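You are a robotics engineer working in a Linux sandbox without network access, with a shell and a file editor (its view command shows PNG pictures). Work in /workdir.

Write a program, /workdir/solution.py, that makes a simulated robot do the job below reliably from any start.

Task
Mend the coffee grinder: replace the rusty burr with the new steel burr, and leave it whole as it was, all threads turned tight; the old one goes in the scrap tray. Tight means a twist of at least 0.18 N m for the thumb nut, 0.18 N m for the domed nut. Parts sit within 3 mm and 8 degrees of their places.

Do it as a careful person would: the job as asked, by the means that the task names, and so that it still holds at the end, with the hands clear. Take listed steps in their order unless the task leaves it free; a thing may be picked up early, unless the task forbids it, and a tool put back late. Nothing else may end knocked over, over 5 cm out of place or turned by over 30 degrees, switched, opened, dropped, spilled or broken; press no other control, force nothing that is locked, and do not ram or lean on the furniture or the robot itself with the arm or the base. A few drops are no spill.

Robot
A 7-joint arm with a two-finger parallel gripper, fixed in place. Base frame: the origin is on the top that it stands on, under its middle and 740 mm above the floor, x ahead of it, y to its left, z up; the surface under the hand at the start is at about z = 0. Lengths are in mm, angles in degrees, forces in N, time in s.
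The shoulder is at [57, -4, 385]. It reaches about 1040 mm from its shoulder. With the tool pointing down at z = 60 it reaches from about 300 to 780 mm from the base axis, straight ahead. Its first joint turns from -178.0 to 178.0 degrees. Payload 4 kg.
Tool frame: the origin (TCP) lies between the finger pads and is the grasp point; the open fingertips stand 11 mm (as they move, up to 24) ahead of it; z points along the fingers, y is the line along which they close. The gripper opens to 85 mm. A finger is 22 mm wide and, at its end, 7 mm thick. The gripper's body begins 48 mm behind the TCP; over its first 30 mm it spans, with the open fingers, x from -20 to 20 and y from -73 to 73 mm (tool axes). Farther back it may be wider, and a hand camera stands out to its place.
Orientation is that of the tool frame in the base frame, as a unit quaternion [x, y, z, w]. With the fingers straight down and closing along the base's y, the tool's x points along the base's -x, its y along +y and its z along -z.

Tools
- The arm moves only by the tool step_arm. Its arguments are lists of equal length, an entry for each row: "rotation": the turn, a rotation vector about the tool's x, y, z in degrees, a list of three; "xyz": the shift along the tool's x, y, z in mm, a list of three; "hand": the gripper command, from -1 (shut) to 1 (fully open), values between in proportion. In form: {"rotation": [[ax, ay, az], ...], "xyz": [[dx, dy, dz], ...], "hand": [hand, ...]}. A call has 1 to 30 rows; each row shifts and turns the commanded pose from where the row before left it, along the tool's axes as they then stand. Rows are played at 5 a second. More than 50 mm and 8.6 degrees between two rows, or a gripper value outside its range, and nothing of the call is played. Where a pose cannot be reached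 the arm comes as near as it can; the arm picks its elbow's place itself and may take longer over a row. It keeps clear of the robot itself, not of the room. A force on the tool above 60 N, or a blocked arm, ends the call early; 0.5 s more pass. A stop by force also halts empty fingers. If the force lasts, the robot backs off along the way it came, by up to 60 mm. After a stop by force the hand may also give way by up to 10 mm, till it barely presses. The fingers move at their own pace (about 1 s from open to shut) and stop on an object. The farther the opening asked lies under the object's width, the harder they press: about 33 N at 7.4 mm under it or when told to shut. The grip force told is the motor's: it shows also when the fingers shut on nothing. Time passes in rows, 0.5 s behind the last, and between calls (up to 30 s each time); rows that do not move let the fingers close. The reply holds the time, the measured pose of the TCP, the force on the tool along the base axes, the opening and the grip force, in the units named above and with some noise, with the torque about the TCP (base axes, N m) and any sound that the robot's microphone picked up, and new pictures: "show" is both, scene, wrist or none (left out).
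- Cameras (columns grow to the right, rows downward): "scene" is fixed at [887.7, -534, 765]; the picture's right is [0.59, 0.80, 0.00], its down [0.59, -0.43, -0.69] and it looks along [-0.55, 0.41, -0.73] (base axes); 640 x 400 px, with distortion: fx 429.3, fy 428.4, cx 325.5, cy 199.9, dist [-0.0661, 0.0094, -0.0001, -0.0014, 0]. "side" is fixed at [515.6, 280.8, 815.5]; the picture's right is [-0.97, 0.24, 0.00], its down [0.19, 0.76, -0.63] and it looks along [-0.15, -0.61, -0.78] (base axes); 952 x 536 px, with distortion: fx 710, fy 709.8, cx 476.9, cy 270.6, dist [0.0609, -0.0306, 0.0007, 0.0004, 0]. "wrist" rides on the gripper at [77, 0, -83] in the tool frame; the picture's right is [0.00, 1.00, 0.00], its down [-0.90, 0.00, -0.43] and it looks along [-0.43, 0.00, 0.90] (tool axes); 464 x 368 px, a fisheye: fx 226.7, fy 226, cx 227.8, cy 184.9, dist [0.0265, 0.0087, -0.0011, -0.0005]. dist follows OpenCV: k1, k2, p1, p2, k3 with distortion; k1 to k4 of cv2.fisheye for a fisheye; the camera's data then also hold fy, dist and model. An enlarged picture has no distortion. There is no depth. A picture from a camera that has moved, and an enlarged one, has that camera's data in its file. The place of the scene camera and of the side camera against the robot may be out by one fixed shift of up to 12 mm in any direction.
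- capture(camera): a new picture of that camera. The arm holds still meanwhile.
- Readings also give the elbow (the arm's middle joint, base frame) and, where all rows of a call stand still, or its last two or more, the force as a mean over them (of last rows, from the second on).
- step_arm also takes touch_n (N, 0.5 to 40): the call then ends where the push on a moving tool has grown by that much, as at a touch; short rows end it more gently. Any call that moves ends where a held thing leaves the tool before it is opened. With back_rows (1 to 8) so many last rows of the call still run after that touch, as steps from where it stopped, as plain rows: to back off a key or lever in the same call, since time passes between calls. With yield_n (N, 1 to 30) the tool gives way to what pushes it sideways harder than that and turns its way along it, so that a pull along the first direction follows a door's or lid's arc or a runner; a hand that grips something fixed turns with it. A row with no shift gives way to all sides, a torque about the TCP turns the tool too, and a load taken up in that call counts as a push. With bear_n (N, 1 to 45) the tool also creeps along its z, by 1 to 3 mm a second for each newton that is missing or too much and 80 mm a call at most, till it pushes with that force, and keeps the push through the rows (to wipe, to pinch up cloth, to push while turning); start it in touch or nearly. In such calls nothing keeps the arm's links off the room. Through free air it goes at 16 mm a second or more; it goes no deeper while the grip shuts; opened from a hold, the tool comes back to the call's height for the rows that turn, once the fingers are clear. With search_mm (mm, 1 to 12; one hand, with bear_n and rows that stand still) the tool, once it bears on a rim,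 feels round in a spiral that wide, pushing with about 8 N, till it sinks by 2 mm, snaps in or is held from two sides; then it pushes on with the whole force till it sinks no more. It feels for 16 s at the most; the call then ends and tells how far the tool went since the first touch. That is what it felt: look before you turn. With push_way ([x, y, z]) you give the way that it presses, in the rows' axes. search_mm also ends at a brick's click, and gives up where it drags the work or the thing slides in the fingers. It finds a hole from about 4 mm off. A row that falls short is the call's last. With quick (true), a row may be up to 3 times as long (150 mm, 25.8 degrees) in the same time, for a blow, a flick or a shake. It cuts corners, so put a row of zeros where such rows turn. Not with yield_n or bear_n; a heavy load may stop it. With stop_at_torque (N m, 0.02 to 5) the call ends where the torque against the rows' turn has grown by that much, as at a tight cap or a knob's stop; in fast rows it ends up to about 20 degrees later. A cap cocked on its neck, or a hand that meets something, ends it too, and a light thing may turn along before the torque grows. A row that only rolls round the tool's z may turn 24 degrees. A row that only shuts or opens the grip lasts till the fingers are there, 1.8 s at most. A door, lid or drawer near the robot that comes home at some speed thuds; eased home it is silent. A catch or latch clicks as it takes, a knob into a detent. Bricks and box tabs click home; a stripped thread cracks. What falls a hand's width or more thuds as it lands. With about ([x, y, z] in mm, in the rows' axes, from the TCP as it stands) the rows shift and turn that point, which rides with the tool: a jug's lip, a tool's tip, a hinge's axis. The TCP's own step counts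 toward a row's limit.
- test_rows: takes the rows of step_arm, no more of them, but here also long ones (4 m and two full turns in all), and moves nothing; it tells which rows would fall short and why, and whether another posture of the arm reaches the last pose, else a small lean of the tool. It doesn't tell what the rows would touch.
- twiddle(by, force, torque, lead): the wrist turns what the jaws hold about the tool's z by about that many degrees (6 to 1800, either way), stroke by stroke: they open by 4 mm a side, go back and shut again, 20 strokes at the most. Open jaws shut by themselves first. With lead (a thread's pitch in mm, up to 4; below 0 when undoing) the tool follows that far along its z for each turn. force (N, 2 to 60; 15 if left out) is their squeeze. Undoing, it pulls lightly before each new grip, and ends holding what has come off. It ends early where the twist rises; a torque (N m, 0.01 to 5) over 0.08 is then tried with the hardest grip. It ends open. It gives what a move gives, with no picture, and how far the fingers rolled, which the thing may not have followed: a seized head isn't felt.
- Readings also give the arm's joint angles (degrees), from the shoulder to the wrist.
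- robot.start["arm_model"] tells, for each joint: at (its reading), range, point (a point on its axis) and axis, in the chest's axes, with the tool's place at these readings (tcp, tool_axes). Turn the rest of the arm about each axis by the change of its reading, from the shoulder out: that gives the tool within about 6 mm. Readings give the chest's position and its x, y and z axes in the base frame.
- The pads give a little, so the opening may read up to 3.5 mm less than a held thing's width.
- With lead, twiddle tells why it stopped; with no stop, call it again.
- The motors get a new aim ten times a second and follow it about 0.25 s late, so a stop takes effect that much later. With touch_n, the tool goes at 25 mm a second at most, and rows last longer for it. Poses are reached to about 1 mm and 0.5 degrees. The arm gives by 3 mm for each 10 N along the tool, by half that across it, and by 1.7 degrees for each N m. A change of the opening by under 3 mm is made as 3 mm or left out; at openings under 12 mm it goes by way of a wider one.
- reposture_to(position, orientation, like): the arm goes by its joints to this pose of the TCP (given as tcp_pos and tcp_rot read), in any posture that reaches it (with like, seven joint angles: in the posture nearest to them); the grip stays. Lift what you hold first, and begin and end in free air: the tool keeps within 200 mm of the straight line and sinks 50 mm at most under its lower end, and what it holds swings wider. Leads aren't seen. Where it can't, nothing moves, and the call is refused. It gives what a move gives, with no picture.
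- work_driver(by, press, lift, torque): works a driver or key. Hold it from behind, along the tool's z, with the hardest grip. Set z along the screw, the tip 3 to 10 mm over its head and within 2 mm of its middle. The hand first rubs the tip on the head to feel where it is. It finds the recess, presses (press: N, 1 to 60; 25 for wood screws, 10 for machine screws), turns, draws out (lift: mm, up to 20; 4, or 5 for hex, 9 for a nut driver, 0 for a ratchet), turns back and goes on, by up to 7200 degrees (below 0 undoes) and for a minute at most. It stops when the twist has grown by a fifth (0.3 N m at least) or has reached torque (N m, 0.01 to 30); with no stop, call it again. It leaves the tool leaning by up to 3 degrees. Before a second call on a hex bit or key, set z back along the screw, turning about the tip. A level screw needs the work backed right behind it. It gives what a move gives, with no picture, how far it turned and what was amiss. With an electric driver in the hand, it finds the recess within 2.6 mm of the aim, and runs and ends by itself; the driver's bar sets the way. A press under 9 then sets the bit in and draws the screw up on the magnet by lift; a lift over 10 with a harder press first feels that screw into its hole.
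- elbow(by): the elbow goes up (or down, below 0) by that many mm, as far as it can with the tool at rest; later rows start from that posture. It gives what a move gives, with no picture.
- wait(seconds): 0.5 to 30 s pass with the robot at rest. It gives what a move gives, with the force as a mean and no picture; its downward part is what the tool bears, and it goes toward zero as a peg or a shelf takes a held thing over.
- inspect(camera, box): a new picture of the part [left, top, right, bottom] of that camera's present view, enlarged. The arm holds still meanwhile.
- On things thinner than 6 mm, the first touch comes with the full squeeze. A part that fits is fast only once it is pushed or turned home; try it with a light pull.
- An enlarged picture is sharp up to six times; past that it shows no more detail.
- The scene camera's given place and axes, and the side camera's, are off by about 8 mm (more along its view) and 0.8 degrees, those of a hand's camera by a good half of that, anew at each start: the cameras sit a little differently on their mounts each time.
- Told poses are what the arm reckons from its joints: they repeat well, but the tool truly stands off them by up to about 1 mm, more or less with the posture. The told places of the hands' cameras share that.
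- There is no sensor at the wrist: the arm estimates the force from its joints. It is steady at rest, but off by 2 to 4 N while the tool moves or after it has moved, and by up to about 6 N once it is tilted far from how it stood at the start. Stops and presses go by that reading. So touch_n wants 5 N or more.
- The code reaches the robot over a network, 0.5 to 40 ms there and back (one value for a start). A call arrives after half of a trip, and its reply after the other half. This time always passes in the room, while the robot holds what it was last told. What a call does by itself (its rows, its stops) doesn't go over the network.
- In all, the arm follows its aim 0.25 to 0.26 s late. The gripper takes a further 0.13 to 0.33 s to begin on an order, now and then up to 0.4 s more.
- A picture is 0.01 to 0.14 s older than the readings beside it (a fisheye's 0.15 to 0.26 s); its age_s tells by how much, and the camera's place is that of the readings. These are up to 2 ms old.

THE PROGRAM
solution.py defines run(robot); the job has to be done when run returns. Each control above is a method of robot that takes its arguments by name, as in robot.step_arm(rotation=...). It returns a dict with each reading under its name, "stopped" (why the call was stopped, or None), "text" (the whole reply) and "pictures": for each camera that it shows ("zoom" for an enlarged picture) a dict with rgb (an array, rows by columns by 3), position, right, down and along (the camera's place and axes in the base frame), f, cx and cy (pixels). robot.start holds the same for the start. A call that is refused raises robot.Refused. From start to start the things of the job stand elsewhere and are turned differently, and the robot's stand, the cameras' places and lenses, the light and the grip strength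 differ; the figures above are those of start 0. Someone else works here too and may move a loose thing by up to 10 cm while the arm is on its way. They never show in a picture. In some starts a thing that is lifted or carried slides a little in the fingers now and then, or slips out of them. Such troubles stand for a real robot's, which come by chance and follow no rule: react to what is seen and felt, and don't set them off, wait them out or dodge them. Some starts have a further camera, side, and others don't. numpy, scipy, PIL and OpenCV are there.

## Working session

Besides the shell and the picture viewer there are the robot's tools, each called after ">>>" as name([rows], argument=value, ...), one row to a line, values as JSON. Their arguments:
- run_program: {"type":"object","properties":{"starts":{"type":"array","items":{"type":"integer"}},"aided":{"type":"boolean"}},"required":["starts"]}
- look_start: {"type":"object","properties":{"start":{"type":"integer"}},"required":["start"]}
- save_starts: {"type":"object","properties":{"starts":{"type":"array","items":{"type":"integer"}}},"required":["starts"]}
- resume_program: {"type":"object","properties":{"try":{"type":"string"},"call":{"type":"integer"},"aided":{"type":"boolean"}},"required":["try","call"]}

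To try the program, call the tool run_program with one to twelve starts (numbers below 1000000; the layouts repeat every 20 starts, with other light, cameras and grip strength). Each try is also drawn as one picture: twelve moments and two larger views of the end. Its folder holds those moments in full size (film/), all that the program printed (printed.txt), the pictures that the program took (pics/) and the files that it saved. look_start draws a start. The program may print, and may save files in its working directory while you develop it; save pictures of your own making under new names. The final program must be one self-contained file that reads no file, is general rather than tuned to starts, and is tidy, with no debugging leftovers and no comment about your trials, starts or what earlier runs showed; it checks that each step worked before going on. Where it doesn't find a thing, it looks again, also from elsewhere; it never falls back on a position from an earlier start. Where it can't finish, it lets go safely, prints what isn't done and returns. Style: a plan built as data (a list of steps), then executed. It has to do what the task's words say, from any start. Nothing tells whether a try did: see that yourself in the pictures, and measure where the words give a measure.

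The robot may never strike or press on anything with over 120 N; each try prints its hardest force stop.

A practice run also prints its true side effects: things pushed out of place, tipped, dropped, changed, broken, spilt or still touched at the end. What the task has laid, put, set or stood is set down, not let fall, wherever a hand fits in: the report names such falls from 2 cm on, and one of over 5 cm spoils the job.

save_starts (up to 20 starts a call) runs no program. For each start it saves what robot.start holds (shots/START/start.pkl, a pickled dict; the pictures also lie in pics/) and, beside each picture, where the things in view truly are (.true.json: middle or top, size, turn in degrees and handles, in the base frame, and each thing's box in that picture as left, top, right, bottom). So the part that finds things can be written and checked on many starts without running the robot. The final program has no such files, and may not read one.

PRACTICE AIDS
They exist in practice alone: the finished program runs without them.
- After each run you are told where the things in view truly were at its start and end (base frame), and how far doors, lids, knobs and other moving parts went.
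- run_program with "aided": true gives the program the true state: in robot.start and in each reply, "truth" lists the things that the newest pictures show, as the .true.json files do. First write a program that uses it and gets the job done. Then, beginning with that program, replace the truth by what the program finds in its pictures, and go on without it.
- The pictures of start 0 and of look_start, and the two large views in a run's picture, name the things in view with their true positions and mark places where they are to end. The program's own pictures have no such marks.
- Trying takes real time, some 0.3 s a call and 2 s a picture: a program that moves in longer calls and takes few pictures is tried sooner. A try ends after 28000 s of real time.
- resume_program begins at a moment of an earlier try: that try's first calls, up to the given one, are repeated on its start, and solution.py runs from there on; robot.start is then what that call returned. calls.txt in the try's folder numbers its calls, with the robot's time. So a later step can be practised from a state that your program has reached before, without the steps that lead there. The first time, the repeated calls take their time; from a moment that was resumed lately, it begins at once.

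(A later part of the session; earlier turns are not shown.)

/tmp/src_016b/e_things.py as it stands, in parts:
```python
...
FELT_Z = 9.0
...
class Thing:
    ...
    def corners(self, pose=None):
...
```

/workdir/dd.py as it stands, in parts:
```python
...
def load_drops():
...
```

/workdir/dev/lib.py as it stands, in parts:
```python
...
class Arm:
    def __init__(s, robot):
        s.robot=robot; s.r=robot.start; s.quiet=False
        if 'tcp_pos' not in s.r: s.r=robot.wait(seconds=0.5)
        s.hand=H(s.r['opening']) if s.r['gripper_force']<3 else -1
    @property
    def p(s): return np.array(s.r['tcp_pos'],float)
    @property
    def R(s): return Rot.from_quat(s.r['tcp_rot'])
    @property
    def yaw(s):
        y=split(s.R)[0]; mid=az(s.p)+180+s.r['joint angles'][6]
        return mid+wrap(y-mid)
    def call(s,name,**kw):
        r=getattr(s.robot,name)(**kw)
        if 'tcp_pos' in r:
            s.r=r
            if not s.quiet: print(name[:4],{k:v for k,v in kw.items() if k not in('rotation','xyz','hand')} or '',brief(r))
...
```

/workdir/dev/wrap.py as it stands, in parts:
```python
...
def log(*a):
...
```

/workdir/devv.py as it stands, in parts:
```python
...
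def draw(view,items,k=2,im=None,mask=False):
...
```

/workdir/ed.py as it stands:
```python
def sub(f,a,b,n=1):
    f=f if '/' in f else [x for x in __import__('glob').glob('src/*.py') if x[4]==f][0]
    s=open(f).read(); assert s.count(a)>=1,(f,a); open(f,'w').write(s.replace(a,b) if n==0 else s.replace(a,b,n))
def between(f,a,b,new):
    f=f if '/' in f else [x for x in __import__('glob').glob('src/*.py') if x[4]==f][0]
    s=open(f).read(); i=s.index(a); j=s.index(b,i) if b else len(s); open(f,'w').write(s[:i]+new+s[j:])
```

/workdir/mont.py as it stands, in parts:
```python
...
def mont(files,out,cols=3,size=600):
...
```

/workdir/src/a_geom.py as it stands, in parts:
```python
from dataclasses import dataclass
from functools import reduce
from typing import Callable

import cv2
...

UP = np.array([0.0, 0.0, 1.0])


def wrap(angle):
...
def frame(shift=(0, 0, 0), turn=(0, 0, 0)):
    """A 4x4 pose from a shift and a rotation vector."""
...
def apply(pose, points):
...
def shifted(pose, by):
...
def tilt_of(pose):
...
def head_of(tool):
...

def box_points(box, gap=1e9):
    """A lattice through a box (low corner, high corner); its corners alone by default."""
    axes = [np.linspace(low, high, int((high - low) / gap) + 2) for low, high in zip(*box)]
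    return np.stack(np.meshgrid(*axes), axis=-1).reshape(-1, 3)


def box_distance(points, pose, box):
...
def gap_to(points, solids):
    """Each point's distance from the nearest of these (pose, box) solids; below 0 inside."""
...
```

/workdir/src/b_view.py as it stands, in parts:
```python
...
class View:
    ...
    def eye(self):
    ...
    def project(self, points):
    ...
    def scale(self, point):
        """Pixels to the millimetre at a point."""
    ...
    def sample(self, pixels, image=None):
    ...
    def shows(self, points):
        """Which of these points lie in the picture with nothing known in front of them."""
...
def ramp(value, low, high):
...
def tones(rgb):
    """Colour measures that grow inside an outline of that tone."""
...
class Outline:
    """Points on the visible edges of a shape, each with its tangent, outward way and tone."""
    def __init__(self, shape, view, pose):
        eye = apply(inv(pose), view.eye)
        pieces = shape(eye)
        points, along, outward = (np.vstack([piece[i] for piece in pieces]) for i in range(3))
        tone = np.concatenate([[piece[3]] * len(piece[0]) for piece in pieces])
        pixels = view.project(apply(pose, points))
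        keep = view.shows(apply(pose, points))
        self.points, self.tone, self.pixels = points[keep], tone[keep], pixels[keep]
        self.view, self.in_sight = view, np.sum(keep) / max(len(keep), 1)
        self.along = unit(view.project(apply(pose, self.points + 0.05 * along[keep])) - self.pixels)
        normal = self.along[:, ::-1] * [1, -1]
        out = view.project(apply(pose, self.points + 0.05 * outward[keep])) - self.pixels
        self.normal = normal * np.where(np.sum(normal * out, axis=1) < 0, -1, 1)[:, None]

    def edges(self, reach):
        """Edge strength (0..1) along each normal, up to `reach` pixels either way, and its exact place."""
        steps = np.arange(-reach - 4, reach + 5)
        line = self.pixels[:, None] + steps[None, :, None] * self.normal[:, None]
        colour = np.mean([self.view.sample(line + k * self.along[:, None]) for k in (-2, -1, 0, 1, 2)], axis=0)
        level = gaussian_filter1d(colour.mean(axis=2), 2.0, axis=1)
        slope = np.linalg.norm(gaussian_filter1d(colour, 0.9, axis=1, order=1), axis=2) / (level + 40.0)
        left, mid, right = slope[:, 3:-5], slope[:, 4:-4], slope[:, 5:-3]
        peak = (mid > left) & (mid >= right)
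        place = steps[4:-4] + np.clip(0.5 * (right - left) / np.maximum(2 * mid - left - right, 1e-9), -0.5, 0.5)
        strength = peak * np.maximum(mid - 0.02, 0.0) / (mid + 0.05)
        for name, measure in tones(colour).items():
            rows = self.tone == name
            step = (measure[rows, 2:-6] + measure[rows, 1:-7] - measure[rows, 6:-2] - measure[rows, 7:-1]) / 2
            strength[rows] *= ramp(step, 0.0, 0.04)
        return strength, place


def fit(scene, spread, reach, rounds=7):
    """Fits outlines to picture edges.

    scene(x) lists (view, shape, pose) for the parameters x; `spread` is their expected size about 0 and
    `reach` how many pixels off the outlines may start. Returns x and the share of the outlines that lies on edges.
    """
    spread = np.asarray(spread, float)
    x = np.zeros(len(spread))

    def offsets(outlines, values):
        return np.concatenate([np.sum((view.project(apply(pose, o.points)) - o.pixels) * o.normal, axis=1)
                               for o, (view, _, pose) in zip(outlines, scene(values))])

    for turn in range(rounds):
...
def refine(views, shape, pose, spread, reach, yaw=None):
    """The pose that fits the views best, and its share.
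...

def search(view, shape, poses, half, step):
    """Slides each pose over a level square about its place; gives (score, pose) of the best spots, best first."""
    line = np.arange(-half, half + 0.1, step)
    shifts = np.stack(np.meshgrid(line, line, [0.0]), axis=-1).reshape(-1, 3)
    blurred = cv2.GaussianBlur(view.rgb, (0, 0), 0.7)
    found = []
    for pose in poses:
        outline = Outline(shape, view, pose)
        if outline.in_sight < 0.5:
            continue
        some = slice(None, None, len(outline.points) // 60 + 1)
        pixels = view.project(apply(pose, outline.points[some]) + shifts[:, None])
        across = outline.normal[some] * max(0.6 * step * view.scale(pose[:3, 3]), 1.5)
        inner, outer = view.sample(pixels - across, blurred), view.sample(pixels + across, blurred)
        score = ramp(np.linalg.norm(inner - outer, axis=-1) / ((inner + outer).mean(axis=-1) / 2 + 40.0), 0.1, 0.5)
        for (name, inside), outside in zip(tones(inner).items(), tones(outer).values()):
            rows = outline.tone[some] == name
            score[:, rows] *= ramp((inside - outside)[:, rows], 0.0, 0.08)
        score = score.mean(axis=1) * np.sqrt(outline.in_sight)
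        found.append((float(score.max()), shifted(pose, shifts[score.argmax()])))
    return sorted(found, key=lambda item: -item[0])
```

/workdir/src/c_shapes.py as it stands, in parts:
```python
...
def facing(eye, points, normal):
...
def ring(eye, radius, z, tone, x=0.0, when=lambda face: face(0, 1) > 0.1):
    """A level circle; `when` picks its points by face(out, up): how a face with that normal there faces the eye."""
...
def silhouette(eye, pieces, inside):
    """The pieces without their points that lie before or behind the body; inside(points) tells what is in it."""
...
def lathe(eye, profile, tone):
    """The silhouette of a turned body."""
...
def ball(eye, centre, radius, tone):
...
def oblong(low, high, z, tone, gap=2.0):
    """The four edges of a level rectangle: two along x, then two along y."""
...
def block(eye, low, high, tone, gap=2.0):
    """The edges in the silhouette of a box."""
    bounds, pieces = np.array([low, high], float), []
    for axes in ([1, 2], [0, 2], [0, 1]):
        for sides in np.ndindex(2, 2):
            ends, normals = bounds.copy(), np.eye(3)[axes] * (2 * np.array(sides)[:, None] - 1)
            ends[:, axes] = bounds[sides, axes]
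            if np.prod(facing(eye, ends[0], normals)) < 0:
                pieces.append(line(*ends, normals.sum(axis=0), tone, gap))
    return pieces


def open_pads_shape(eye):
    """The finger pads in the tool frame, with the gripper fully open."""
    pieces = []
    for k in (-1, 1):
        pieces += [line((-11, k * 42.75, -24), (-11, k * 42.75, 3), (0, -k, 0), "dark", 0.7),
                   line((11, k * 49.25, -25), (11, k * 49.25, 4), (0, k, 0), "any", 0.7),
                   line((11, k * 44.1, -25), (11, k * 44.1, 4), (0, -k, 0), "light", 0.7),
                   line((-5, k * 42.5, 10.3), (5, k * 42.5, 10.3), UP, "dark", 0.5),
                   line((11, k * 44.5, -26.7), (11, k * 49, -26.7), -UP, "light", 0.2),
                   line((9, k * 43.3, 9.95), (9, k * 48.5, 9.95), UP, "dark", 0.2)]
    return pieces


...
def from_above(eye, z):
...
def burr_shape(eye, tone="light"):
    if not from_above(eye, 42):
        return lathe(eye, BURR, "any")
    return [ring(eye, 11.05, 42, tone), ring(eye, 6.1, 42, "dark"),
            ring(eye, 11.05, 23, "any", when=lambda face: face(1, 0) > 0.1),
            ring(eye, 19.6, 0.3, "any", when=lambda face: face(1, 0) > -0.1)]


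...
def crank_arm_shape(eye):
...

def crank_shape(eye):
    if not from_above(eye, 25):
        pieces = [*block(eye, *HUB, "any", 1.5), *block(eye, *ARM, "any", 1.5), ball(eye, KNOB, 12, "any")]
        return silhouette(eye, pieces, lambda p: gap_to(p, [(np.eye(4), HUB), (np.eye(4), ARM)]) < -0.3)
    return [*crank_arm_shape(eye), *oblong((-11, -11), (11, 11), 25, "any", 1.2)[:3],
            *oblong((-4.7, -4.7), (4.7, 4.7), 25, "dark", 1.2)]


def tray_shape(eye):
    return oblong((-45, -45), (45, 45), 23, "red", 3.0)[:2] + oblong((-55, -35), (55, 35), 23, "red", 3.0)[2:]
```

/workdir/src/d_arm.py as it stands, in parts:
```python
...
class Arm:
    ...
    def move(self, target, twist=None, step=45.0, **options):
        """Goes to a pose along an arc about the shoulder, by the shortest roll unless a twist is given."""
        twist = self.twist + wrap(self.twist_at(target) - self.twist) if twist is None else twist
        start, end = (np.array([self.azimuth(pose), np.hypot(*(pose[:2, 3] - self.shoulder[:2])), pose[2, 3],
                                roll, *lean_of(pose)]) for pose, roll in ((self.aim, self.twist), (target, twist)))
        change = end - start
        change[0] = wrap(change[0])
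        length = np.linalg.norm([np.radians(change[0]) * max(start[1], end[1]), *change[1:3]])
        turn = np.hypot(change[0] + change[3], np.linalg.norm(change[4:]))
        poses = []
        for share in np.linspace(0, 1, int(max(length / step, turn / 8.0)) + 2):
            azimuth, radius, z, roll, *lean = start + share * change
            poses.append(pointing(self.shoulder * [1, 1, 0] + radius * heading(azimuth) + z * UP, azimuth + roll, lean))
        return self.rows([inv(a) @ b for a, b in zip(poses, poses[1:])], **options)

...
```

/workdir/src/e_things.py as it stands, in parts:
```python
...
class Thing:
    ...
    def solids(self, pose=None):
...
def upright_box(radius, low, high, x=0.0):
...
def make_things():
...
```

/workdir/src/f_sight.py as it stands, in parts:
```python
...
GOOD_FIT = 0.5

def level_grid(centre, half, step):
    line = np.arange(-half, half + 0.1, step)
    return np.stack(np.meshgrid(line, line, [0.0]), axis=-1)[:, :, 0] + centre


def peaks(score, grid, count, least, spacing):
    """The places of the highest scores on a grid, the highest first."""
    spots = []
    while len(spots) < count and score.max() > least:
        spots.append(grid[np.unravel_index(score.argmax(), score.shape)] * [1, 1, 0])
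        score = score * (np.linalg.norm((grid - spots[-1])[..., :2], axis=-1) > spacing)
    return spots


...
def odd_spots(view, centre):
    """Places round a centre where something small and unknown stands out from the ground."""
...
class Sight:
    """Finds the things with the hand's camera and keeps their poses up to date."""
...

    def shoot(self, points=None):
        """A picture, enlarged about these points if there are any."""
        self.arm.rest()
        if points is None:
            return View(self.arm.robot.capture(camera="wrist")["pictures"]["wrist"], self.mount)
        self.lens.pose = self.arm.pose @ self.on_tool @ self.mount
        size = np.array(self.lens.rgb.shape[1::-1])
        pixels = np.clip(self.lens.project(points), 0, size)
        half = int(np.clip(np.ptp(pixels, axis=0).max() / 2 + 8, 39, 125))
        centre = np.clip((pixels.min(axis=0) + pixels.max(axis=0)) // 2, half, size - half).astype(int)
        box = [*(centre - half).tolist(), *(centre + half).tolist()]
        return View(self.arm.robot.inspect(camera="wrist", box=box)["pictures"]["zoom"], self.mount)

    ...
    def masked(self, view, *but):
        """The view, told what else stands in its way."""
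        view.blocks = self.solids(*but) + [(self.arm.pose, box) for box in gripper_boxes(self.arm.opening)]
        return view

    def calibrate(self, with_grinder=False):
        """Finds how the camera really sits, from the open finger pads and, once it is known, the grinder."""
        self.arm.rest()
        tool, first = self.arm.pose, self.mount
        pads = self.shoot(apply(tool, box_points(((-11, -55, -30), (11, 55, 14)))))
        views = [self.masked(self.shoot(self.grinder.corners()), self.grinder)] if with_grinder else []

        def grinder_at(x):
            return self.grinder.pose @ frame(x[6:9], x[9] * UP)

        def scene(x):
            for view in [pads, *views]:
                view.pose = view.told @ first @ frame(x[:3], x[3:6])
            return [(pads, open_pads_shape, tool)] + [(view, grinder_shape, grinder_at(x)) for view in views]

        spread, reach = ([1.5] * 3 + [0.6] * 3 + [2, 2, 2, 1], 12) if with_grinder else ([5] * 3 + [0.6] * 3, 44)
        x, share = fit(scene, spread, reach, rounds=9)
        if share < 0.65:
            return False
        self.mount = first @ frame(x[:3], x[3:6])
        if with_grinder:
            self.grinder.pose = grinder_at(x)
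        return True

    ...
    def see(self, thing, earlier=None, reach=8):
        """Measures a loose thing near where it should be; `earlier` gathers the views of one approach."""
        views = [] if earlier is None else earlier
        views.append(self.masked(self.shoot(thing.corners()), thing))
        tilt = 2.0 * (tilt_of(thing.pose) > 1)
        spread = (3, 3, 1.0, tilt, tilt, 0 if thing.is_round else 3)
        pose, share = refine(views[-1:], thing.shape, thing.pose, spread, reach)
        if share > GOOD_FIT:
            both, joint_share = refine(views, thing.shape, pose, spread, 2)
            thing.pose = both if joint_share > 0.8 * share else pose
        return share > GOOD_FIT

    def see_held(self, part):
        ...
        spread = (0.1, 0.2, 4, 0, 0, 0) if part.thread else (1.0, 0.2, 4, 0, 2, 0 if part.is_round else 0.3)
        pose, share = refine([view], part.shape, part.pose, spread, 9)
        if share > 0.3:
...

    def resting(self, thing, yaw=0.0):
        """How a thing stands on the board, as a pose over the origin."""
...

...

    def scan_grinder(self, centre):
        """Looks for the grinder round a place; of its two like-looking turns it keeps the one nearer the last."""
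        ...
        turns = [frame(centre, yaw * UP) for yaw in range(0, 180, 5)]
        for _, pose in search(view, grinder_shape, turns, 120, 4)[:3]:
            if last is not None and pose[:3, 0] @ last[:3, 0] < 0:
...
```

```bash
cd /workdir && cp -r /tmp/src_016b src_016b.bak && cat > /tmp/p6.py <<'EOF'
from ed import *
for f in 'fg': sub(f,'.corners(','.points(',0)
sub('a','from dataclasses','from copy import copy\nfrom dataclasses')
sub('a','''def box_points(''','''def middle(points):
    return (points.min(axis=0) + points.max(axis=0)) / 2


def box_points(''')
sub('f','''        view.blocks = self.solids(*but)''','''        view = copy(view)
        view.blocks = self.solids(*but)''')
sub('f','''    def shoot(self, points=None):''','''    @property
    def felt_z(self):
        return self.grinder.pose[2, 3] + FELT_Z

    def shoot(self, points=None):''')
sub('f','''        spread = (3, 3, 1.0, tilt, tilt, 0 if thing.is_round else 3)''','''        spread = (3, 3, 1.0 + tilt, tilt, tilt, tilt if thing.is_round else 3)''')
sub('f','''part.shape, part.pose, spread, 9)''','''part.shape, part.pose, spread, 9, head_of(self.arm.pose))''')
between('f','    def resting(','    def scan_grinder(','''    def resting(self, thing, rest, yaw=0.0):
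        """A thing on the board with its middle over the origin, turned by `rest` and then by the yaw."""
        pose = frame(turn=yaw * UP) @ frame(turn=rest)
        points = thing.points(pose)
        return shifted(pose, [*-middle(points)[:2], self.felt_z - points[:, 2].min()])

    def ways_to_lie(self, thing, rest, spots):
        stands_straight = rest[0] == 0 and rest[1] % 180 == 0
        yaws = range(0, max(thing.symmetry, 1) if stands_straight else 360, 15 if thing.is_round else 6)
        return [shifted(pose, spot) for pose in [self.resting(thing, rest, yaw) for yaw in yaws] for spot in spots]

    def outline_spots(self, view, thing, centre):
        """Places round a centre where a thing's outline shows, for one way of lying after another."""
        cells, masked = level_grid(centre * LEVEL, 240, 80).reshape(-1, 3), self.masked(view, thing)
        for rest in thing.rests:
            spots = []
            for _, pose in search(view, thing.shape, self.ways_to_lie(thing, rest, cells), 40, 4)[:200]:
                spot = middle(thing.points(pose)) * LEVEL
                if masked.shows(thing.points(pose)).mean() > 0.7 and all(np.linalg.norm(spot - s) > 20 for s in spots):
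                    spots.append(spot)
            yield from spots[:4]

    def scan(self, thing, centre):
        """Looks for a loose thing all round a place, from where the hand is."""
        view, best, best_share = self.shoot(), None, GOOD_FIT + 0.1
        if thing.is_round:
            spots = odd_spots(self.masked(view, thing), centre)
        else:
            spots = self.outline_spots(view, thing, centre)
        for spot in spots:
            pose, share = self.examine(thing, spot)
            if share > best_share:
                best, best_share = pose, share
            if share > 0.8:
                break
        if best is None:
            return False
        reverse = thing.symmetry == 180 and thing.pose is not None and best[:3, 0] @ thing.pose[:3, 0] < 0
        thing.pose, thing.lost = best @ frame(turn=180 * UP * reverse), False
        return True

    def examine(self, thing, spot):
        """The pose near a spot that explains most edges, and its share; it is askew only if that fits clearly better."""
        half = np.ptp(thing.hull, axis=0).max() / 2 + 20
        view = self.shoot(spot + box_points(upright_box(half, FELT_Z, FELT_Z + 25)))
        masked, fits = self.masked(view, thing), [(0.0, None, 0.0)]
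        for rest in thing.rests:
            starts = search(view, thing.shape, self.ways_to_lie(thing, rest, [spot]), 30, 1.5)[:2]
            for (_, start), tilt in product(starts, (0, 6)):
                pose, share = refine([masked], thing.shape, start, (3, 3, 4, tilt, tilt, 5), 4 if thing.is_round else 8)
                outline, share = Outline(thing.shape, masked, pose), share - 0.08 * (tilt > 0)
                if outline.in_sight > 0.6 and gap_to(middle(thing.points(pose)), masked.blocks) > -9:
                    fits.append(((share - 0.4) * len(outline.points), pose, share))
        return max(fits, key=lambda item: item[0])[1:]

''')
sub('a','from functools import reduce\n','from functools import reduce\nfrom itertools import product\n')
sub('a','UP = np.array([0.0, 0.0, 1.0])\n','UP = np.array([0.0, 0.0, 1.0])\nLEVEL = np.array([1.0, 1.0, 0.0])\n')
for f in 'dfgh': sub(f,'[1, 1, 0]','LEVEL',0)
EOF
PYTHONPATH=/workdir python3 /tmp/p6.py && cat >> dd.py <<'EOF'
NAMES={'domed nut':'domed nut','grinder crank':'crank','thumb nut':'first thumb nut','bridge bar':'bridge','rusty burr':'rusty burr','new steel burr':'new burr'}
class FakeArm: pass
def sight_for(r,k):
    v=r['v'][k]; S=Sight.__new__(Sight); T=make_things(); S.things=T; S.grinder=T['grinder']; S.grinder.pose=r['grinder']
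    S.arm=FakeArm(); S.arm.pose=v.tool; S.arm.opening=v.opening; S.parts=[]
    c=np.array(r['truth']['centre'])
    for i,t in enumerate(r.get('all',[])):
        p=np.array(t['centre'])
        if t['name']=='scrap tray': T['scrap tray'].pose=frame(p*LEVEL+9*UP,t['yaw']*UP)
        elif t['name'] in NAMES and np.linalg.norm(p-c)>3:
            s=np.array(t['size'])/2
            if 20<t['tilt']<160 and s.max()<30: s=s*0+s.max()
            T[f'j{i}']=Thing('j',None,[(-s,s)],pose=frame(p,t['yaw']*UP))
    S.shoot=lambda pts=None:v
    return S,T[r['part']],c
EOF
cat > t18.py <<'EOF'
from dd import *
import sys,time
from mont import mont
from multiprocessing import Pool
D=load_drops(); cv2.setNumThreads(1)
def one(i):
    r=D[i]; out=f"{i} {r['part'][:6]} T{r['truth']['tilt']}"; ims=[]
    for k in (1,2,3):
        S,th,c=sight_for(r,k); t=time.time()
        pose,share=S.examine(th,c*LEVEL+[5,-4,0])
        if pose is None: out+=' | none'; bad=True
        else:
            e=np.linalg.norm(apply(pose,middle(th.hull))-c); bad=abs(tilt_of(pose)-r['truth']['tilt'])>12 or e>6 or share<0.6
            out+=f" | {'*'*bad}t{tilt_of(pose):.0f} q{share:.2f} e{e:.0f}"
        if bad:
            im=draw(S.masked(r['v'][k],th),[(th.shape,pose)] if pose is not None else [],1); cv2.putText(im,f"{i}.{k}",(5,40),0,1.4,(255,0,255),3); ims.append(im)
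    return out+f' {time.time()-t:.0f}s',ims
ids=[int(a) for a in sys.argv[1:]] or [i for i,r in enumerate(D) if r['truth']['centre'][2]<40 and i not in (55,15,64)]
R=Pool(2).map(one,ids,1)
print('\n'.join(o for o,_ in R)); ims=[m for _,l in R for m in l]
if ims: mont(ims[:35],'v/a.png',7,220)
EOF
OMP_NUM_THREADS=1 timeout 570 python3 t18.py
```

```text
multiprocessing.pool.RemoteTraceback: 
"""
Traceback (most recent call last):
  File "/workdir/t18.py", line 14, in one
    out+=f" | {'*'*bad}t{tilt_of(pose):.0f} q{share:.2f} e{e:.0f}"
               ~~~^~~~
TypeError: can't multiply sequence by non-int of type 'numpy.bool'
"""

The above exception was the direct cause of the following exception:

Traceback (most recent call last):
  File "/workdir/t18.py", line 19, in <module>
    R=Pool(2).map(one,ids,1)
TypeError: can't multiply sequence by non-int of type 'numpy.bool'
```

```bash
cd /workdir && sed -i "s/'\*'\*bad/'*'*int(bad)/" t18.py && time OMP_NUM_THREADS=1 timeout 570 python3 t18.py
```

```text
0 domed  T0 | *t0 q0.78 e6 | *t24 q0.78 e2 | *t30 q0.88 e6 1s
1 crank T90 | t90 q0.70 e3 | t96 q0.71 e2 | t90 q0.76 e2 4s
2 first  T0 | t10 q0.88 e2 | t0 q0.81 e2 | t0 q0.86 e3 1s
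3 second T0 | t8 q0.88 e2 | t0 q0.86 e3 | t0 q0.87 e3 1s
4 bridge T180 | *t0 q0.71 e1 | *t0 q0.99 e1 | *t0 q0.99 e2 1s
5 rusty  T0 | t0 q0.95 e2 | t0 q0.88 e2 | t0 q0.98 e1 1s
6 new bu T0 | t0 q0.90 e1 | t0 q0.97 e1 | t0 q1.00 e2 0s
7 first  T0 | t0 q0.83 e1 | t0 q0.75 e3 | t0 q0.81 e3 1s
8 domed  T89 | t90 q0.80 e1 | t90 q0.76 e2 | t90 q0.65 e4 1s
9 new bu T102 | none | none | none 0s
10 domed  T89 | t90 q0.73 e5 | t90 q0.69 e2 | *t90 q0.71 e7 1s
11 crank T162 | *t16 q0.77 e6 | *t16 q0.71 e7 | *t91 q0.52 e18 4s
12 first  T32 | t30 q0.79 e1 | t30 q0.77 e2 | t33 q0.64 e1 1s
13 second T0 | t9 q0.91 e2 | t0 q0.79 e3 | t0 q0.83 e3 1s
14 bridge T0 | t0 q0.60 e1 | t0 q0.94 e1 | t0 q0.69 e2 1s
16 second T0 | t0 q0.87 e1 | t0 q0.80 e3 | t0 q0.88 e3 1s
18 first  T0 | t0 q0.84 e1 | t0 q0.76 e2 | t0 q0.86 e1 1s
19 second T180 | t180 q0.92 e1 | t180 q0.82 e0 | t180 q0.84 e1 1s
20 bridge T0 | t0 q0.62 e1 | t0 q0.87 e1 | t0 q0.88 e1 1s
21 rusty  T102 | t102 q0.85 e1 | none | t102 q0.78 e0 0s
22 new bu T102 | none | t102 q0.89 e1 | none 0s
23 crank T75 | t85 q0.80 e3 | t81 q0.79 e3 | t79 q0.77 e6 4s
24 first  T180 | t178 q0.91 e2 | t180 q0.80 e1 | t180 q0.83 e1 1s
25 second T0 | t8 q0.92 e2 | t0 q0.74 e1 | t0 q0.74 e2 1s
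26 bridge T0 | *t0 q0.51 e0 | *t0 q0.54 e1 | t0 q1.00 e1 0s
27 rusty  T87 | none | t88 q0.82 e4 | t88 q0.77 e4 0s
28 new bu T102 | none | *t102 q0.50 e1 | none 0s
29 second T0 | t0 q0.89 e1 | t0 q0.76 e2 | t0 q0.85 e2 1s
30 domed  T180 | t180 q0.73 e2 | t180 q0.68 e2 | t180 q0.82 e2 1s
32 first  T90 | *t88 q0.65 e9 | t90 q0.84 e2 | t90 q0.73 e2 1s
33 second T90 | t90 q0.73 e1 | t90 q0.79 e3 | t90 q0.85 e0 1s
34 bridge T0 | *t0 q0.48 e1 | *t0 q0.60 e1 | t0 q1.00 e1 0s
35 rusty  T0 | t0 q0.94 e1 | t0 q0.98 e1 | t0 q0.89 e2 0s
36 new bu T81 | *t102 q0.73 e13 | *t95 q0.64 e7 | none 0s
37 crank T90 | t82 q0.82 e3 | *t77 q0.78 e4 | *t99 q0.79 e10 4s
38 second T180 | t180 q0.88 e2 | t180 q0.87 e1 | t180 q0.86 e1 1s
39 bridge T0 | *t0 q0.58 e1 | t0 q0.67 e1 | t0 q1.00 e0 0s
40 rusty  T0 | t0 q1.00 e1 | t0 q0.99 e1 | t0 q0.99 e1 0s
41 new bu T0 | t0 q0.95 e1 | t0 q0.99 e1 | t0 q0.97 e1 0s
42 new bu T102 | none | none | none 0s
43 domed  T45 | *t30 q0.92 e4 | *t0 q0.76 e1 | *t30 q0.85 e9 1s
45 first  T180 | t180 q0.91 e1 | t180 q0.83 e2 | t179 q0.77 e2 1s
46 second T0 | t0 q0.90 e1 | t0 q0.81 e2 | t0 q0.79 e2 1s
47 bridge T0 | *t0 q0.56 e1 | t6 q0.63 e1 | t0 q0.96 e1 0s
48 rusty  T87 | t91 q0.79 e3 | t87 q0.82 e2 | none 0s
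49 new bu T0 | t0 q0.91 e1 | t0 q0.90 e1 | t0 q0.98 e1 0s
50 second T0 | t0 q0.92 e1 | t0 q0.79 e2 | t0 q0.85 e2 1s
51 new bu T102 | none | t102 q0.68 e1 | none 0s
52 domed  T0 | t0 q0.63 e6 | *t30 q0.70 e3 | t0 q0.67 e5 1s
53 crank T162 | *t162 q0.71 e25 | *t164 q0.58 e25 | *t90 q0.65 e17 4s
54 second T180 | t180 q0.92 e1 | t180 q0.88 e1 | t180 q0.87 e1 1s
57 new bu T0 | t0 q0.77 e0 | t0 q0.88 e1 | t0 q0.94 e1 0s
58 domed  T89 | t90 q0.66 e3 | t85 q0.64 e1 | t90 q0.79 e3 1s
59 new bu T0 | t0 q0.85 e1 | t0 q0.93 e1 | t0 q0.96 e2 0s
61 first  T180 | t180 q0.92 e2 | t180 q0.90 e2 | t180 q0.83 e2 1s
62 bridge T0 | *t15 q0.59 e4 | t0 q0.72 e2 | t0 q1.00 e2 0s
63 rusty  T102 | t102 q0.86 e5 | t102 q0.89 e3 | t102 q0.88 e4 0s
65 crank T90 | t93 q0.81 e2 | t90 q0.73 e5 | t93 q0.78 e4 4s
66 bridge T0 | t0 q0.62 e1 | t0 q1.00 e0 | t0 q1.00 e1 0s
67 rusty  T0 | t0 q1.00 e1 | t0 q0.98 e2 | t0 q0.99 e1 0s
68 new bu T102 | t102 q0.69 e1 | t102 q0.78 e1 | t102 q0.86 e1 0s
real	1m35.151s
user	2m54.436s
sys	0m6.624s
```

```bash
cd /workdir && python3 - <<'EOF'
from dd import *
D=load_drops()
for i,r in enumerate(D):
    if r['truth']['tilt'] in (89,90,102,81,87,88) and r['part']!='crank':
        print(i,r['part'][:6],r['truth']['centre'],[t['centre'] for t in r.get('all',[]) if t['name']==r['truth']['name']][:3])
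EOF
```

```text
8 domed  [323.0, -64.0, 21.0] [[323.0, -64.0, 21.0]]
9 new bu [389.0, -244.0, 24.0] [[389.0, -244.0, 24.0]]
10 domed  [590.0, -86.0, 21.0] [[590.0, -86.0, 21.0]]
15 rusty  [611.0, -11.0, 29.0] [[611.0, -11.0, 29.0]]
21 rusty  [774.0, 191.0, 28.0] [[774.0, 191.0, 28.0]]
22 new bu [596.0, -66.0, 24.0] [[596.0, -66.0, 24.0]]
27 rusty  [439.0, 468.0, 29.0] [[439.0, 468.0, 29.0]]
28 new bu [498.0, 199.0, 24.0] [[498.0, 199.0, 24.0]]
32 first  [562.0, 243.0, 12.0] [[611.0, -19.0, 132.0], [562.0, 243.0, 12.0]]
33 second [477.0, 9.0, 21.0] [[477.0, 9.0, 21.0], [562.0, 243.0, 12.0]]
36 new bu [559.0, -108.0, 31.0] [[559.0, -108.0, 31.0]]
42 new bu [398.0, 356.0, 24.0] [[398.0, 356.0, 24.0]]
48 rusty  [511.0, 13.0, 29.0] [[511.0, 13.0, 29.0]]
51 new bu [421.0, -109.0, 24.0] [[421.0, -109.0, 24.0]]
58 domed  [821.0, -60.0, 21.0] [[821.0, -60.0, 21.0]]
63 rusty  [557.0, -193.0, 24.0] [[557.0, -193.0, 24.0]]
68 new bu [555.0, -32.0, 24.0] [[555.0, -32.0, 24.0]]
```

View /workdir/v/a.png

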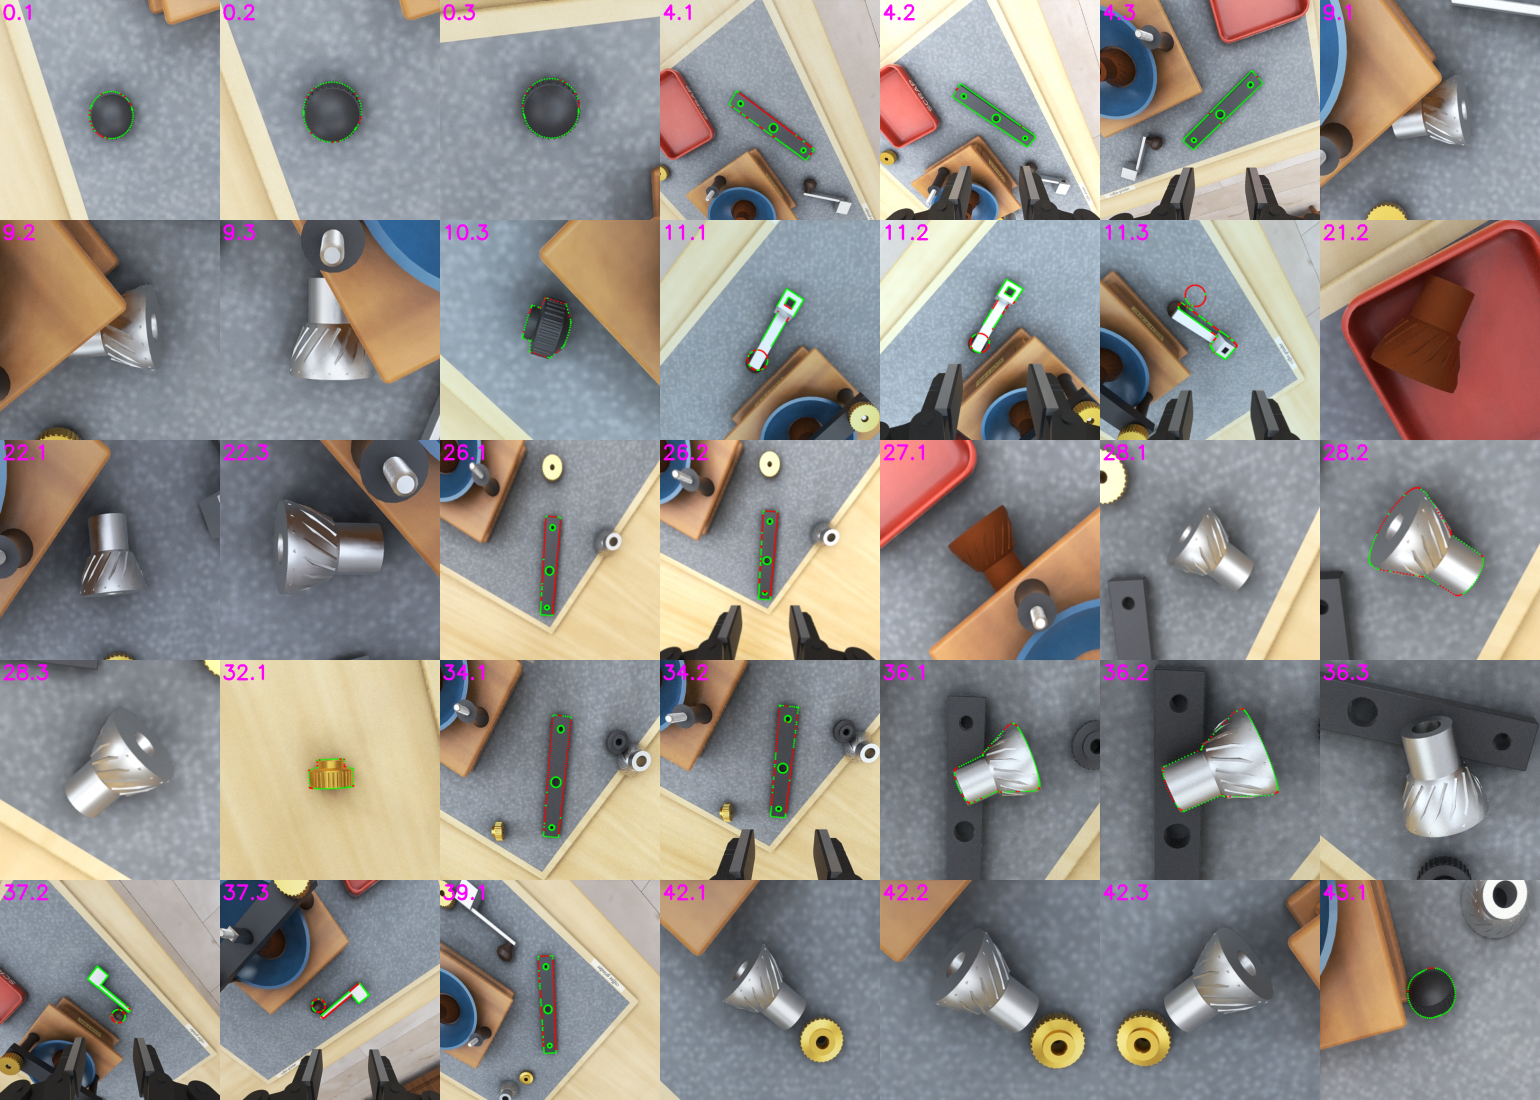

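```bash
cd /workdir && cat > t19.py <<'EOF'
from dd import *
from mont import mont
old={}
exec(''.join(open(f).read() for f in sorted(glob.glob('src_016b.bak/[a-c]*.py'))),old)
D=load_drops(); ims=[]
for i,k in ((26,1),(26,2),(34,2)):
    r=D[i]; t=r['truth']; P=frame(np.array(t['centre'])-6*UP,t['yaw']*UP)
    a=[refine([r['v'][k]],s,P,(3,3,1,0,0,3),8) for s in (old['bridge_shape'],bridge_shape)]
    print([x[1] for x in a]); v=r['v'][k]; c=v.project(P[:3,3]).astype(int)
    ims.append(v.rgb[c[1]-60:c[1]+60,c[0]-60:c[0]+60,::-1].astype(np.uint8))
mont(ims,'v/a.png',3,360)
EOF
python3 t19.py
```

```text
[0.5184307098388672, 0.5184307098388672]
[0.5544447898864746, 0.5544447898864746]
[0.5848408341407776, 0.6075310111045837]
```

View /workdir/v/a.png

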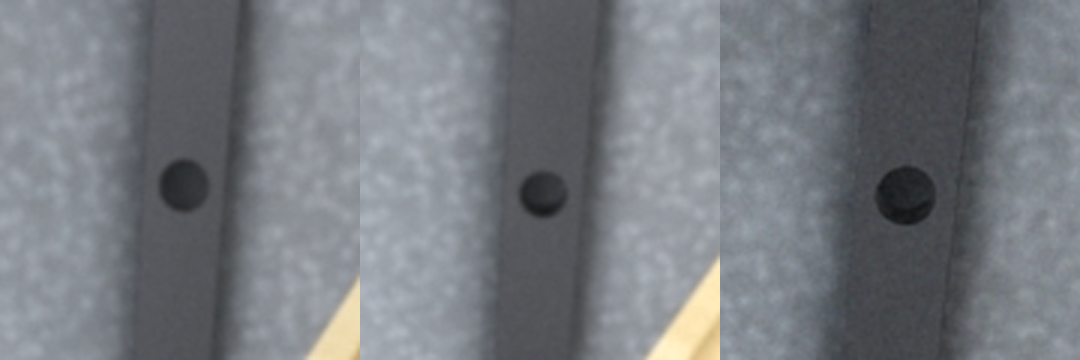

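```bash
cd /workdir && cat > shares.py <<'EOF'
import re,glob,sys,collections,numpy as np
S=collections.defaultdict(list)
for f in glob.glob(f'runs/{sys.argv[1]}_start*/log.txt'):
    for l in open(f):
        m=re.match(r'\s+fit#\d+ (\w+)\S* (\w+) v=(\d) q=([\d.]+)',l)
        if m: S[(m[1],m[2])].append(float(m[4]))
for k,v in sorted(S.items()): print(k,len(v),np.round(np.percentile(v,[0,2,10,50]),2))
EOF
python3 shares.py 016
```

```text
('calibrate', 'grinder') 12 [0.96 0.96 0.97 0.99]
('calibrate', 'open_pads') 12 [0.9  0.91 0.95 0.98]
('examine', 'bridge') 220 [0.  0.  0.  0.2]
('examine', 'burr') 536 [0.   0.   0.03 0.16]
('examine', 'domed_nut') 8 [0.64 0.65 0.67 0.75]
('examine', 'thumb_nut') 824 [0.   0.   0.07 0.22]
('examine', 'tray') 44 [0.   0.   0.   0.86]
('note_crank', 'crank_arm') 48 [0.07 0.07 0.1  0.22]
('see', 'bridge') 94 [0.72 0.72 0.76 0.87]
('see', 'burr') 76 [0.03 0.31 0.68 0.85]
('see', 'crank') 84 [0.66 0.72 0.84 0.95]
('see', 'domed_nut') 88 [0.   0.4  0.61 0.68]
('see', 'rusty_burr') 42 [0.77 0.78 0.97 0.99]
('see', 'thumb_nut') 196 [0.   0.71 0.76 0.82]
('see', 'tray') 44 [0.59 0.59 0.93 0.99]
('see_grinder', 'grinder') 1187 [0.81 0.87 0.91 0.98]
('see_held', 'bridge') 44 [0.61 0.63 0.65 0.82]
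('see_held', 'burr') 36 [0.76 0.77 0.83 0.9 ]
('see_held', 'crank') 45 [0.73 0.75 0.79 0.86]
('see_held', 'domed_nut') 42 [0.3  0.37 0.43 0.64]
('see_held', 'rusty_burr') 11 [0.88 0.88 0.89 0.9 ]
('see_held', 'thumb_nut') 90 [0.4  0.43 0.59 0.7 ]
('see_mounted', 'bridge') 17 [0.2  0.29 0.48 0.56]
('see_mounted', 'burr') 15 [0.07 0.11 0.28 0.79]
('see_mounted', 'crank') 20 [0.67 0.68 0.82 0.88]
('see_mounted', 'domed_nut') 231 [0.38 0.41 0.45 0.57]
('see_mounted', 'rusty_burr') 1 [0.98 0.98 0.98 0.98]
('see_mounted', 'thumb_nut') 485 [0.04 0.58 0.69 0.75]
```

```bash
cd /workdir && cat > /tmp/p7.py <<'EOF'
from ed import *
between('b','def search(',None,'''def search(views, shape, poses, half, step):
    """Slides each pose over a level square about its place; gives their best spots, the best of all first."""
    shifts = level_grid(np.zeros(3), half, step).reshape(-1, 3)
    images = [cv2.GaussianBlur(view.rgb, (0, 0), 0.7) for view in views]
    found = []
    for pose in poses:
        score = np.zeros(len(shifts))
        for view, image in zip(views, images):
            outline = Outline(shape, view, pose)
            if outline.in_sight > 0.5:
                score += outline.contrast(image, shifts, max(0.6 * step * view.scale(pose[:3, 3]), 1.5))
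        if score.any():
            found.append((score.max(), shifted(pose, shifts[score.argmax()])))
    return [pose for _, pose in sorted(found, key=lambda item: -item[0])]


''')
sub('b','''        return strength, place

''','''        return strength, place

    def contrast(self, image, shifts, width):
        """For each shift of the outline, how much of it has other colours `width` pixels in and out."""
        some = slice(None, None, len(self.points) // 60 + 1)
        pixels = self.view.project(apply(self.pose, self.points[some]) + shifts[:, None])
        inner, outer, behind, ahead = (self.view.sample(pixels + side * width * way[some], image)
                                       for way in (self.normal, self.along) for side in (-1, 1))
        step = np.linalg.norm(inner - outer, axis=-1) - np.linalg.norm(ahead - behind, axis=-1)
        score = ramp(step / ((inner + outer).mean(axis=-1) / 2 + 40.0), 0.04, 0.25)
        for (name, inside), outside in zip(tones(inner).items(), tones(outer).values()):
            rows = self.tone[some] == name
            score[:, rows] *= ramp((inside - outside)[:, rows], 0.0, 0.06)
        return score.mean(axis=1) * np.sqrt(self.in_sight)

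''')
sub('b','self.view, self.in_sight = view, np.sum','self.view, self.pose, self.in_sight = view, pose, np.sum')
between('f','def level_grid(','def peaks(','')
sub('a','def box_points(','''def level_grid(centre, half, step):
    line = np.arange(-half, half + 0.1, step)
    return np.stack(np.meshgrid(line, line, [0.0]), axis=-1)[:, :, 0] + centre


def box_points(''')
sub('f','for _, pose in search(view, thing.shape, self.ways','for pose in search([view], thing.shape, self.ways')
sub('f','for _, pose in search(view, grinder_shape','for pose in search([view], grinder_shape')
sub('c','''            if np.prod(facing(eye, ends[0], normals)) < 0:''','''            if np.prod(facing(eye, ends[0], normals)) < 0 and np.any(ends[0] != ends[1]):''')
sub('c','def open_pads_shape(','''def nearest_face(eye, box, tone):
    """The edges of that long face of a box which looks most toward the eye."""
    bounds = np.array(box, float)
    axis = 1 + np.argmax(np.abs(eye - middle(bounds))[1:])
    bounds[:, axis] = np.clip(eye[axis], *bounds[:, axis])
    return block(eye, *bounds, tone, 2.0)


def open_pads_shape(''')
between('c','def crank_shape(','def tray_shape(','''def crank_shape(eye):
    if from_above(eye, 25):
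        return [*crank_arm_shape(eye), *oblong((-11, -11), (11, 11), 25, "any", 1.2)[:3],
                *oblong((-4.7, -4.7), (4.7, 4.7), 25, "dark", 1.2)]
    hole = oblong((-4.7, -4.7), (4.7, 4.7), 0, "dark", 1.2) if from_above(-eye, 0) else []
    knob = silhouette(eye, [ball(eye, KNOB, 12, "any")], lambda p: box_distance(p, np.eye(4), ARM) < 0)
    return [*nearest_face(eye, HUB, "any"), *nearest_face(eye, ARM, "any"), *hole, *knob]


''')
sub('c','''        return lathe(eye, BURR, "any")
''','''        return [*lathe(eye, BURR, "any"), ring(eye, 6.1, 0, "any", when=lambda face: face(0, -1) > 0.3),
                ring(eye, 19.6, 0, "any", when=lambda face: (face(0, -1) > 0) & (face(1, 0) > 0)),
                ring(eye, 11.05, 23, "any", when=lambda face: face(1, 0) > 0.3)]
''')
between('f','    def scan(','    def scan_grinder(','''    def scan(self, thing, centre):
        """The spots all round a place at which a loose thing may lie, as seen from here; the likeliest first."""
        view, shares = self.shoot(), []
        if thing.is_round:
            spots = odd_spots(self.masked(view, thing), centre)
        else:
            spots = self.outline_spots(view, thing, centre)
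        for spot in spots:
            pose, share = self.examine(thing, spot, [self.close_up(thing, spot)])
            if share > 0.4:
                shares.append((share, middle(thing.points(pose)) * LEVEL))
            if share > 0.75:
                break
        return [spot for _, spot in sorted(shares, key=lambda item: -item[0])]

    def close_up(self, thing, spot):
        half = np.ptp(thing.hull, axis=0).max() / 2 + 20
        return self.masked(self.shoot(spot + box_points(upright_box(half, FELT_Z, FELT_Z + 25))), thing)

    def examine(self, thing, spot, views):
        """The pose near a spot that explains most edges, and its share; it is askew only if that fits clearly better."""
        whole, fits = [copy(view) for view in views], [(0.0, None, 0.0)]
        for view in whole:
            view.blocks = []
        spots = [spot + z * UP for z in ((0,) if len(views) == 1 else (-9, 0, 4))]
        for rest in thing.rests:
            starts = search(whole, thing.shape, self.ways_to_lie(thing, rest, spots), 30 / len(views) ** 0.7, 1.5)
            for start, tilt in product(starts[:2], (0, 6)):
                pose, share = refine(views, thing.shape, start, (3, 3, 4, tilt, tilt, 5), 4 if thing.is_round else 8)
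                outlines, share = [Outline(thing.shape, view, pose) for view in views], share - 0.08 * (tilt > 0)
                if max(o.in_sight for o in outlines) > 0.6 and gap_to(middle(thing.points(pose)), views[0].blocks) > -9:
                    fits.append(((share - 0.4) * sum(len(o.points) for o in outlines), pose, share))
        return max(fits, key=lambda item: item[0])[1:]

''')
EOF
PYTHONPATH=/workdir python3 /tmp/p7.py && cat > t18.py <<'EOF'
from dd import *
import sys,time
from mont import mont
from multiprocessing import Pool
D=load_drops(); cv2.setNumThreads(1)
def one(i):
    r=D[i]; out=f"{i} {r['part'][:6]} T{r['truth']['tilt']}"; ims=[]; V={}
    for k in (1,2,3):
        S,th,c=sight_for(r,k); V[k]=S.masked(r['v'][k],th)
    for ks in ((1,),(1,2,3)):
        t=time.time()
        pose,share=S.examine(th,c*LEVEL+[5,-4,0],[V[k] for k in ks])
        if pose is None: out+=' | none'; bad=True
        else:
            e=np.linalg.norm(apply(pose,middle(th.hull))-c); bad=(abs(tilt_of(pose)-r['truth']['tilt'])>8 or e>4 or share<0.55) if len(ks)>1 else e>14
            out+=f" | {'*'*int(bad)}t{tilt_of(pose):.0f} q{share:.2f} e{e:.0f}"
        if bad:
          for k in ks[-2:]:
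            im=draw(V[k],[(th.shape,pose)] if pose is not None else [],1); cv2.putText(im,f"{i}.{k}",(5,40),0,1.4,(255,0,255),3); ims.append(im)
    return out+f' {time.time()-t:.0f}s',ims
ids=[int(a) for a in sys.argv[1:]] or [i for i,r in enumerate(D) if r['truth']['centre'][2]<40 and i not in (55,15,64,4)]
R=Pool(2).map(one,ids,1)
print('\n'.join(o for o,_ in R)); ims=[m for _,l in R for m in l]
if ims: mont(ims[:24],'v/a.png',6,260)
EOF
time OMP_NUM_THREADS=1 timeout 570 python3 t18.py | paste - -
```

```text
0 domed  T0 | t0 q0.78 e6 | t0 q0.65 e3 3s	1 crank T90 | t90 q0.91 e2 | t90 q0.89 e3 9s
2 first  T0 | t0 q0.85 e1 | t0 q0.72 e3 3s	3 second T0 | t9 q0.87 e2 | t0 q0.77 e2 3s
5 rusty  T0 | t0 q0.95 e2 | t0 q0.83 e2 2s	6 new bu T0 | t0 q0.90 e1 | t0 q0.95 e2 2s
7 first  T0 | t0 q0.83 e1 | t0 q0.76 e2 3s	8 domed  T89 | t90 q0.80 e1 | t90 q0.67 e1 3s
9 new bu T102 | t102 q0.68 e1 | t102 q0.64 e2 2s	10 domed  T89 | t90 q0.73 e5 | t90 q0.57 e1 3s
11 crank T162 | t16 q0.77 e6 | *t16 q0.59 e6 10s	12 first  T32 | t30 q0.79 e2 | t30 q0.74 e1 3s
13 second T0 | t9 q0.91 e2 | t0 q0.74 e1 3s	14 bridge T0 | t0 q0.60 e1 | t0 q0.75 e1 1s
16 second T0 | t0 q0.87 e1 | t0 q0.85 e2 3s	18 first  T0 | t0 q0.84 e1 | t0 q0.69 e1 3s
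19 second T180 | t180 q0.92 e1 | t180 q0.76 e1 3s	20 bridge T0 | t0 q0.62 e1 | t0 q0.78 e1 1s
21 rusty  T102 | t102 q0.81 e1 | t102 q0.69 e1 2s	22 new bu T102 | t102 q0.74 e1 | t102 q0.68 e1 2s
23 crank T75 | t90 q0.83 e3 | t77 q0.78 e2 10s	24 first  T180 | t178 q0.91 e2 | *t0 q0.54 e4 3s
25 second T0 | t8 q0.92 e2 | t0 q0.64 e0 3s	26 bridge T0 | t0 q0.51 e0 | t0 q0.69 e1 1s
27 rusty  T87 | none | none 2s	28 new bu T102 | t102 q0.59 e1 | *t102 q0.44 e1 2s
29 second T0 | t0 q0.89 e1 | t0 q0.72 e1 3s	30 domed  T180 | t180 q0.73 e2 | t180 q0.61 e1 3s
32 first  T90 | t88 q0.65 e9 | t90 q0.66 e2 3s	33 second T90 | t90 q0.73 e1 | t90 q0.68 e1 3s
34 bridge T0 | t0 q0.48 e1 | t0 q0.69 e1 1s	35 rusty  T0 | t0 q0.94 e1 | t0 q0.74 e1 2s
36 new bu T81 | t102 q0.54 e12 | none 2s	37 crank T90 | t90 q0.79 e2 | t90 q0.79 e3 10s
38 second T180 | t180 q0.88 e2 | t180 q0.73 e1 3s	39 bridge T0 | t0 q0.58 e1 | t0 q0.72 e1 1s
40 rusty  T0 | t0 q1.00 e1 | t0 q0.83 e1 2s	41 new bu T0 | t0 q0.95 e1 | t0 q0.96 e1 2s
42 new bu T102 | t102 q0.66 e1 | t102 q0.68 e1 2s	43 domed  T45 | t30 q0.85 e3 | *t30 q0.68 e1 3s
45 first  T180 | t180 q0.91 e1 | t180 q0.85 e1 3s	46 second T0 | t0 q0.90 e1 | t0 q0.77 e1 3s
47 bridge T0 | t0 q0.56 e1 | t0 q0.72 e1 1s	48 rusty  T87 | none | t87 q0.78 e0 2s
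49 new bu T0 | t0 q0.91 e1 | t0 q0.94 e1 2s	50 second T0 | t0 q0.92 e1 | t0 q0.84 e1 3s
51 new bu T102 | t102 q0.66 e1 | t102 q0.70 e1 2s	52 domed  T0 | t0 q0.63 e6 | *t0 q0.54 e2 3s
53 crank T162 | t16 q0.75 e6 | *t16 q0.64 e7 10s	54 second T180 | t180 q0.92 e1 | t180 q0.86 e1 3s
57 new bu T0 | t0 q0.77 e0 | t0 q0.86 e0 2s	58 domed  T89 | t90 q0.66 e3 | t90 q0.60 e1 3s
59 new bu T0 | t0 q0.85 e1 | t0 q0.74 e1 2s	61 first  T180 | t180 q0.92 e2 | t180 q0.62 e2 3s
62 bridge T0 | t15 q0.59 e4 | t0 q0.75 e3 1s	63 rusty  T102 | t102 q0.85 e4 | t102 q0.56 e3 2s
65 crank T90 | t90 q0.84 e2 | t90 q0.81 e2 11s	66 bridge T0 | t0 q0.62 e1 | t0 q0.86 e0 1s
67 rusty  T0 | t0 q1.00 e1 | t0 q0.80 e1 2s	68 new bu T102 | t102 q0.76 e1 | t102 q0.60 e1 2s
real	2m10.592s
user	4m6.252s
sys	0m6.434s
```

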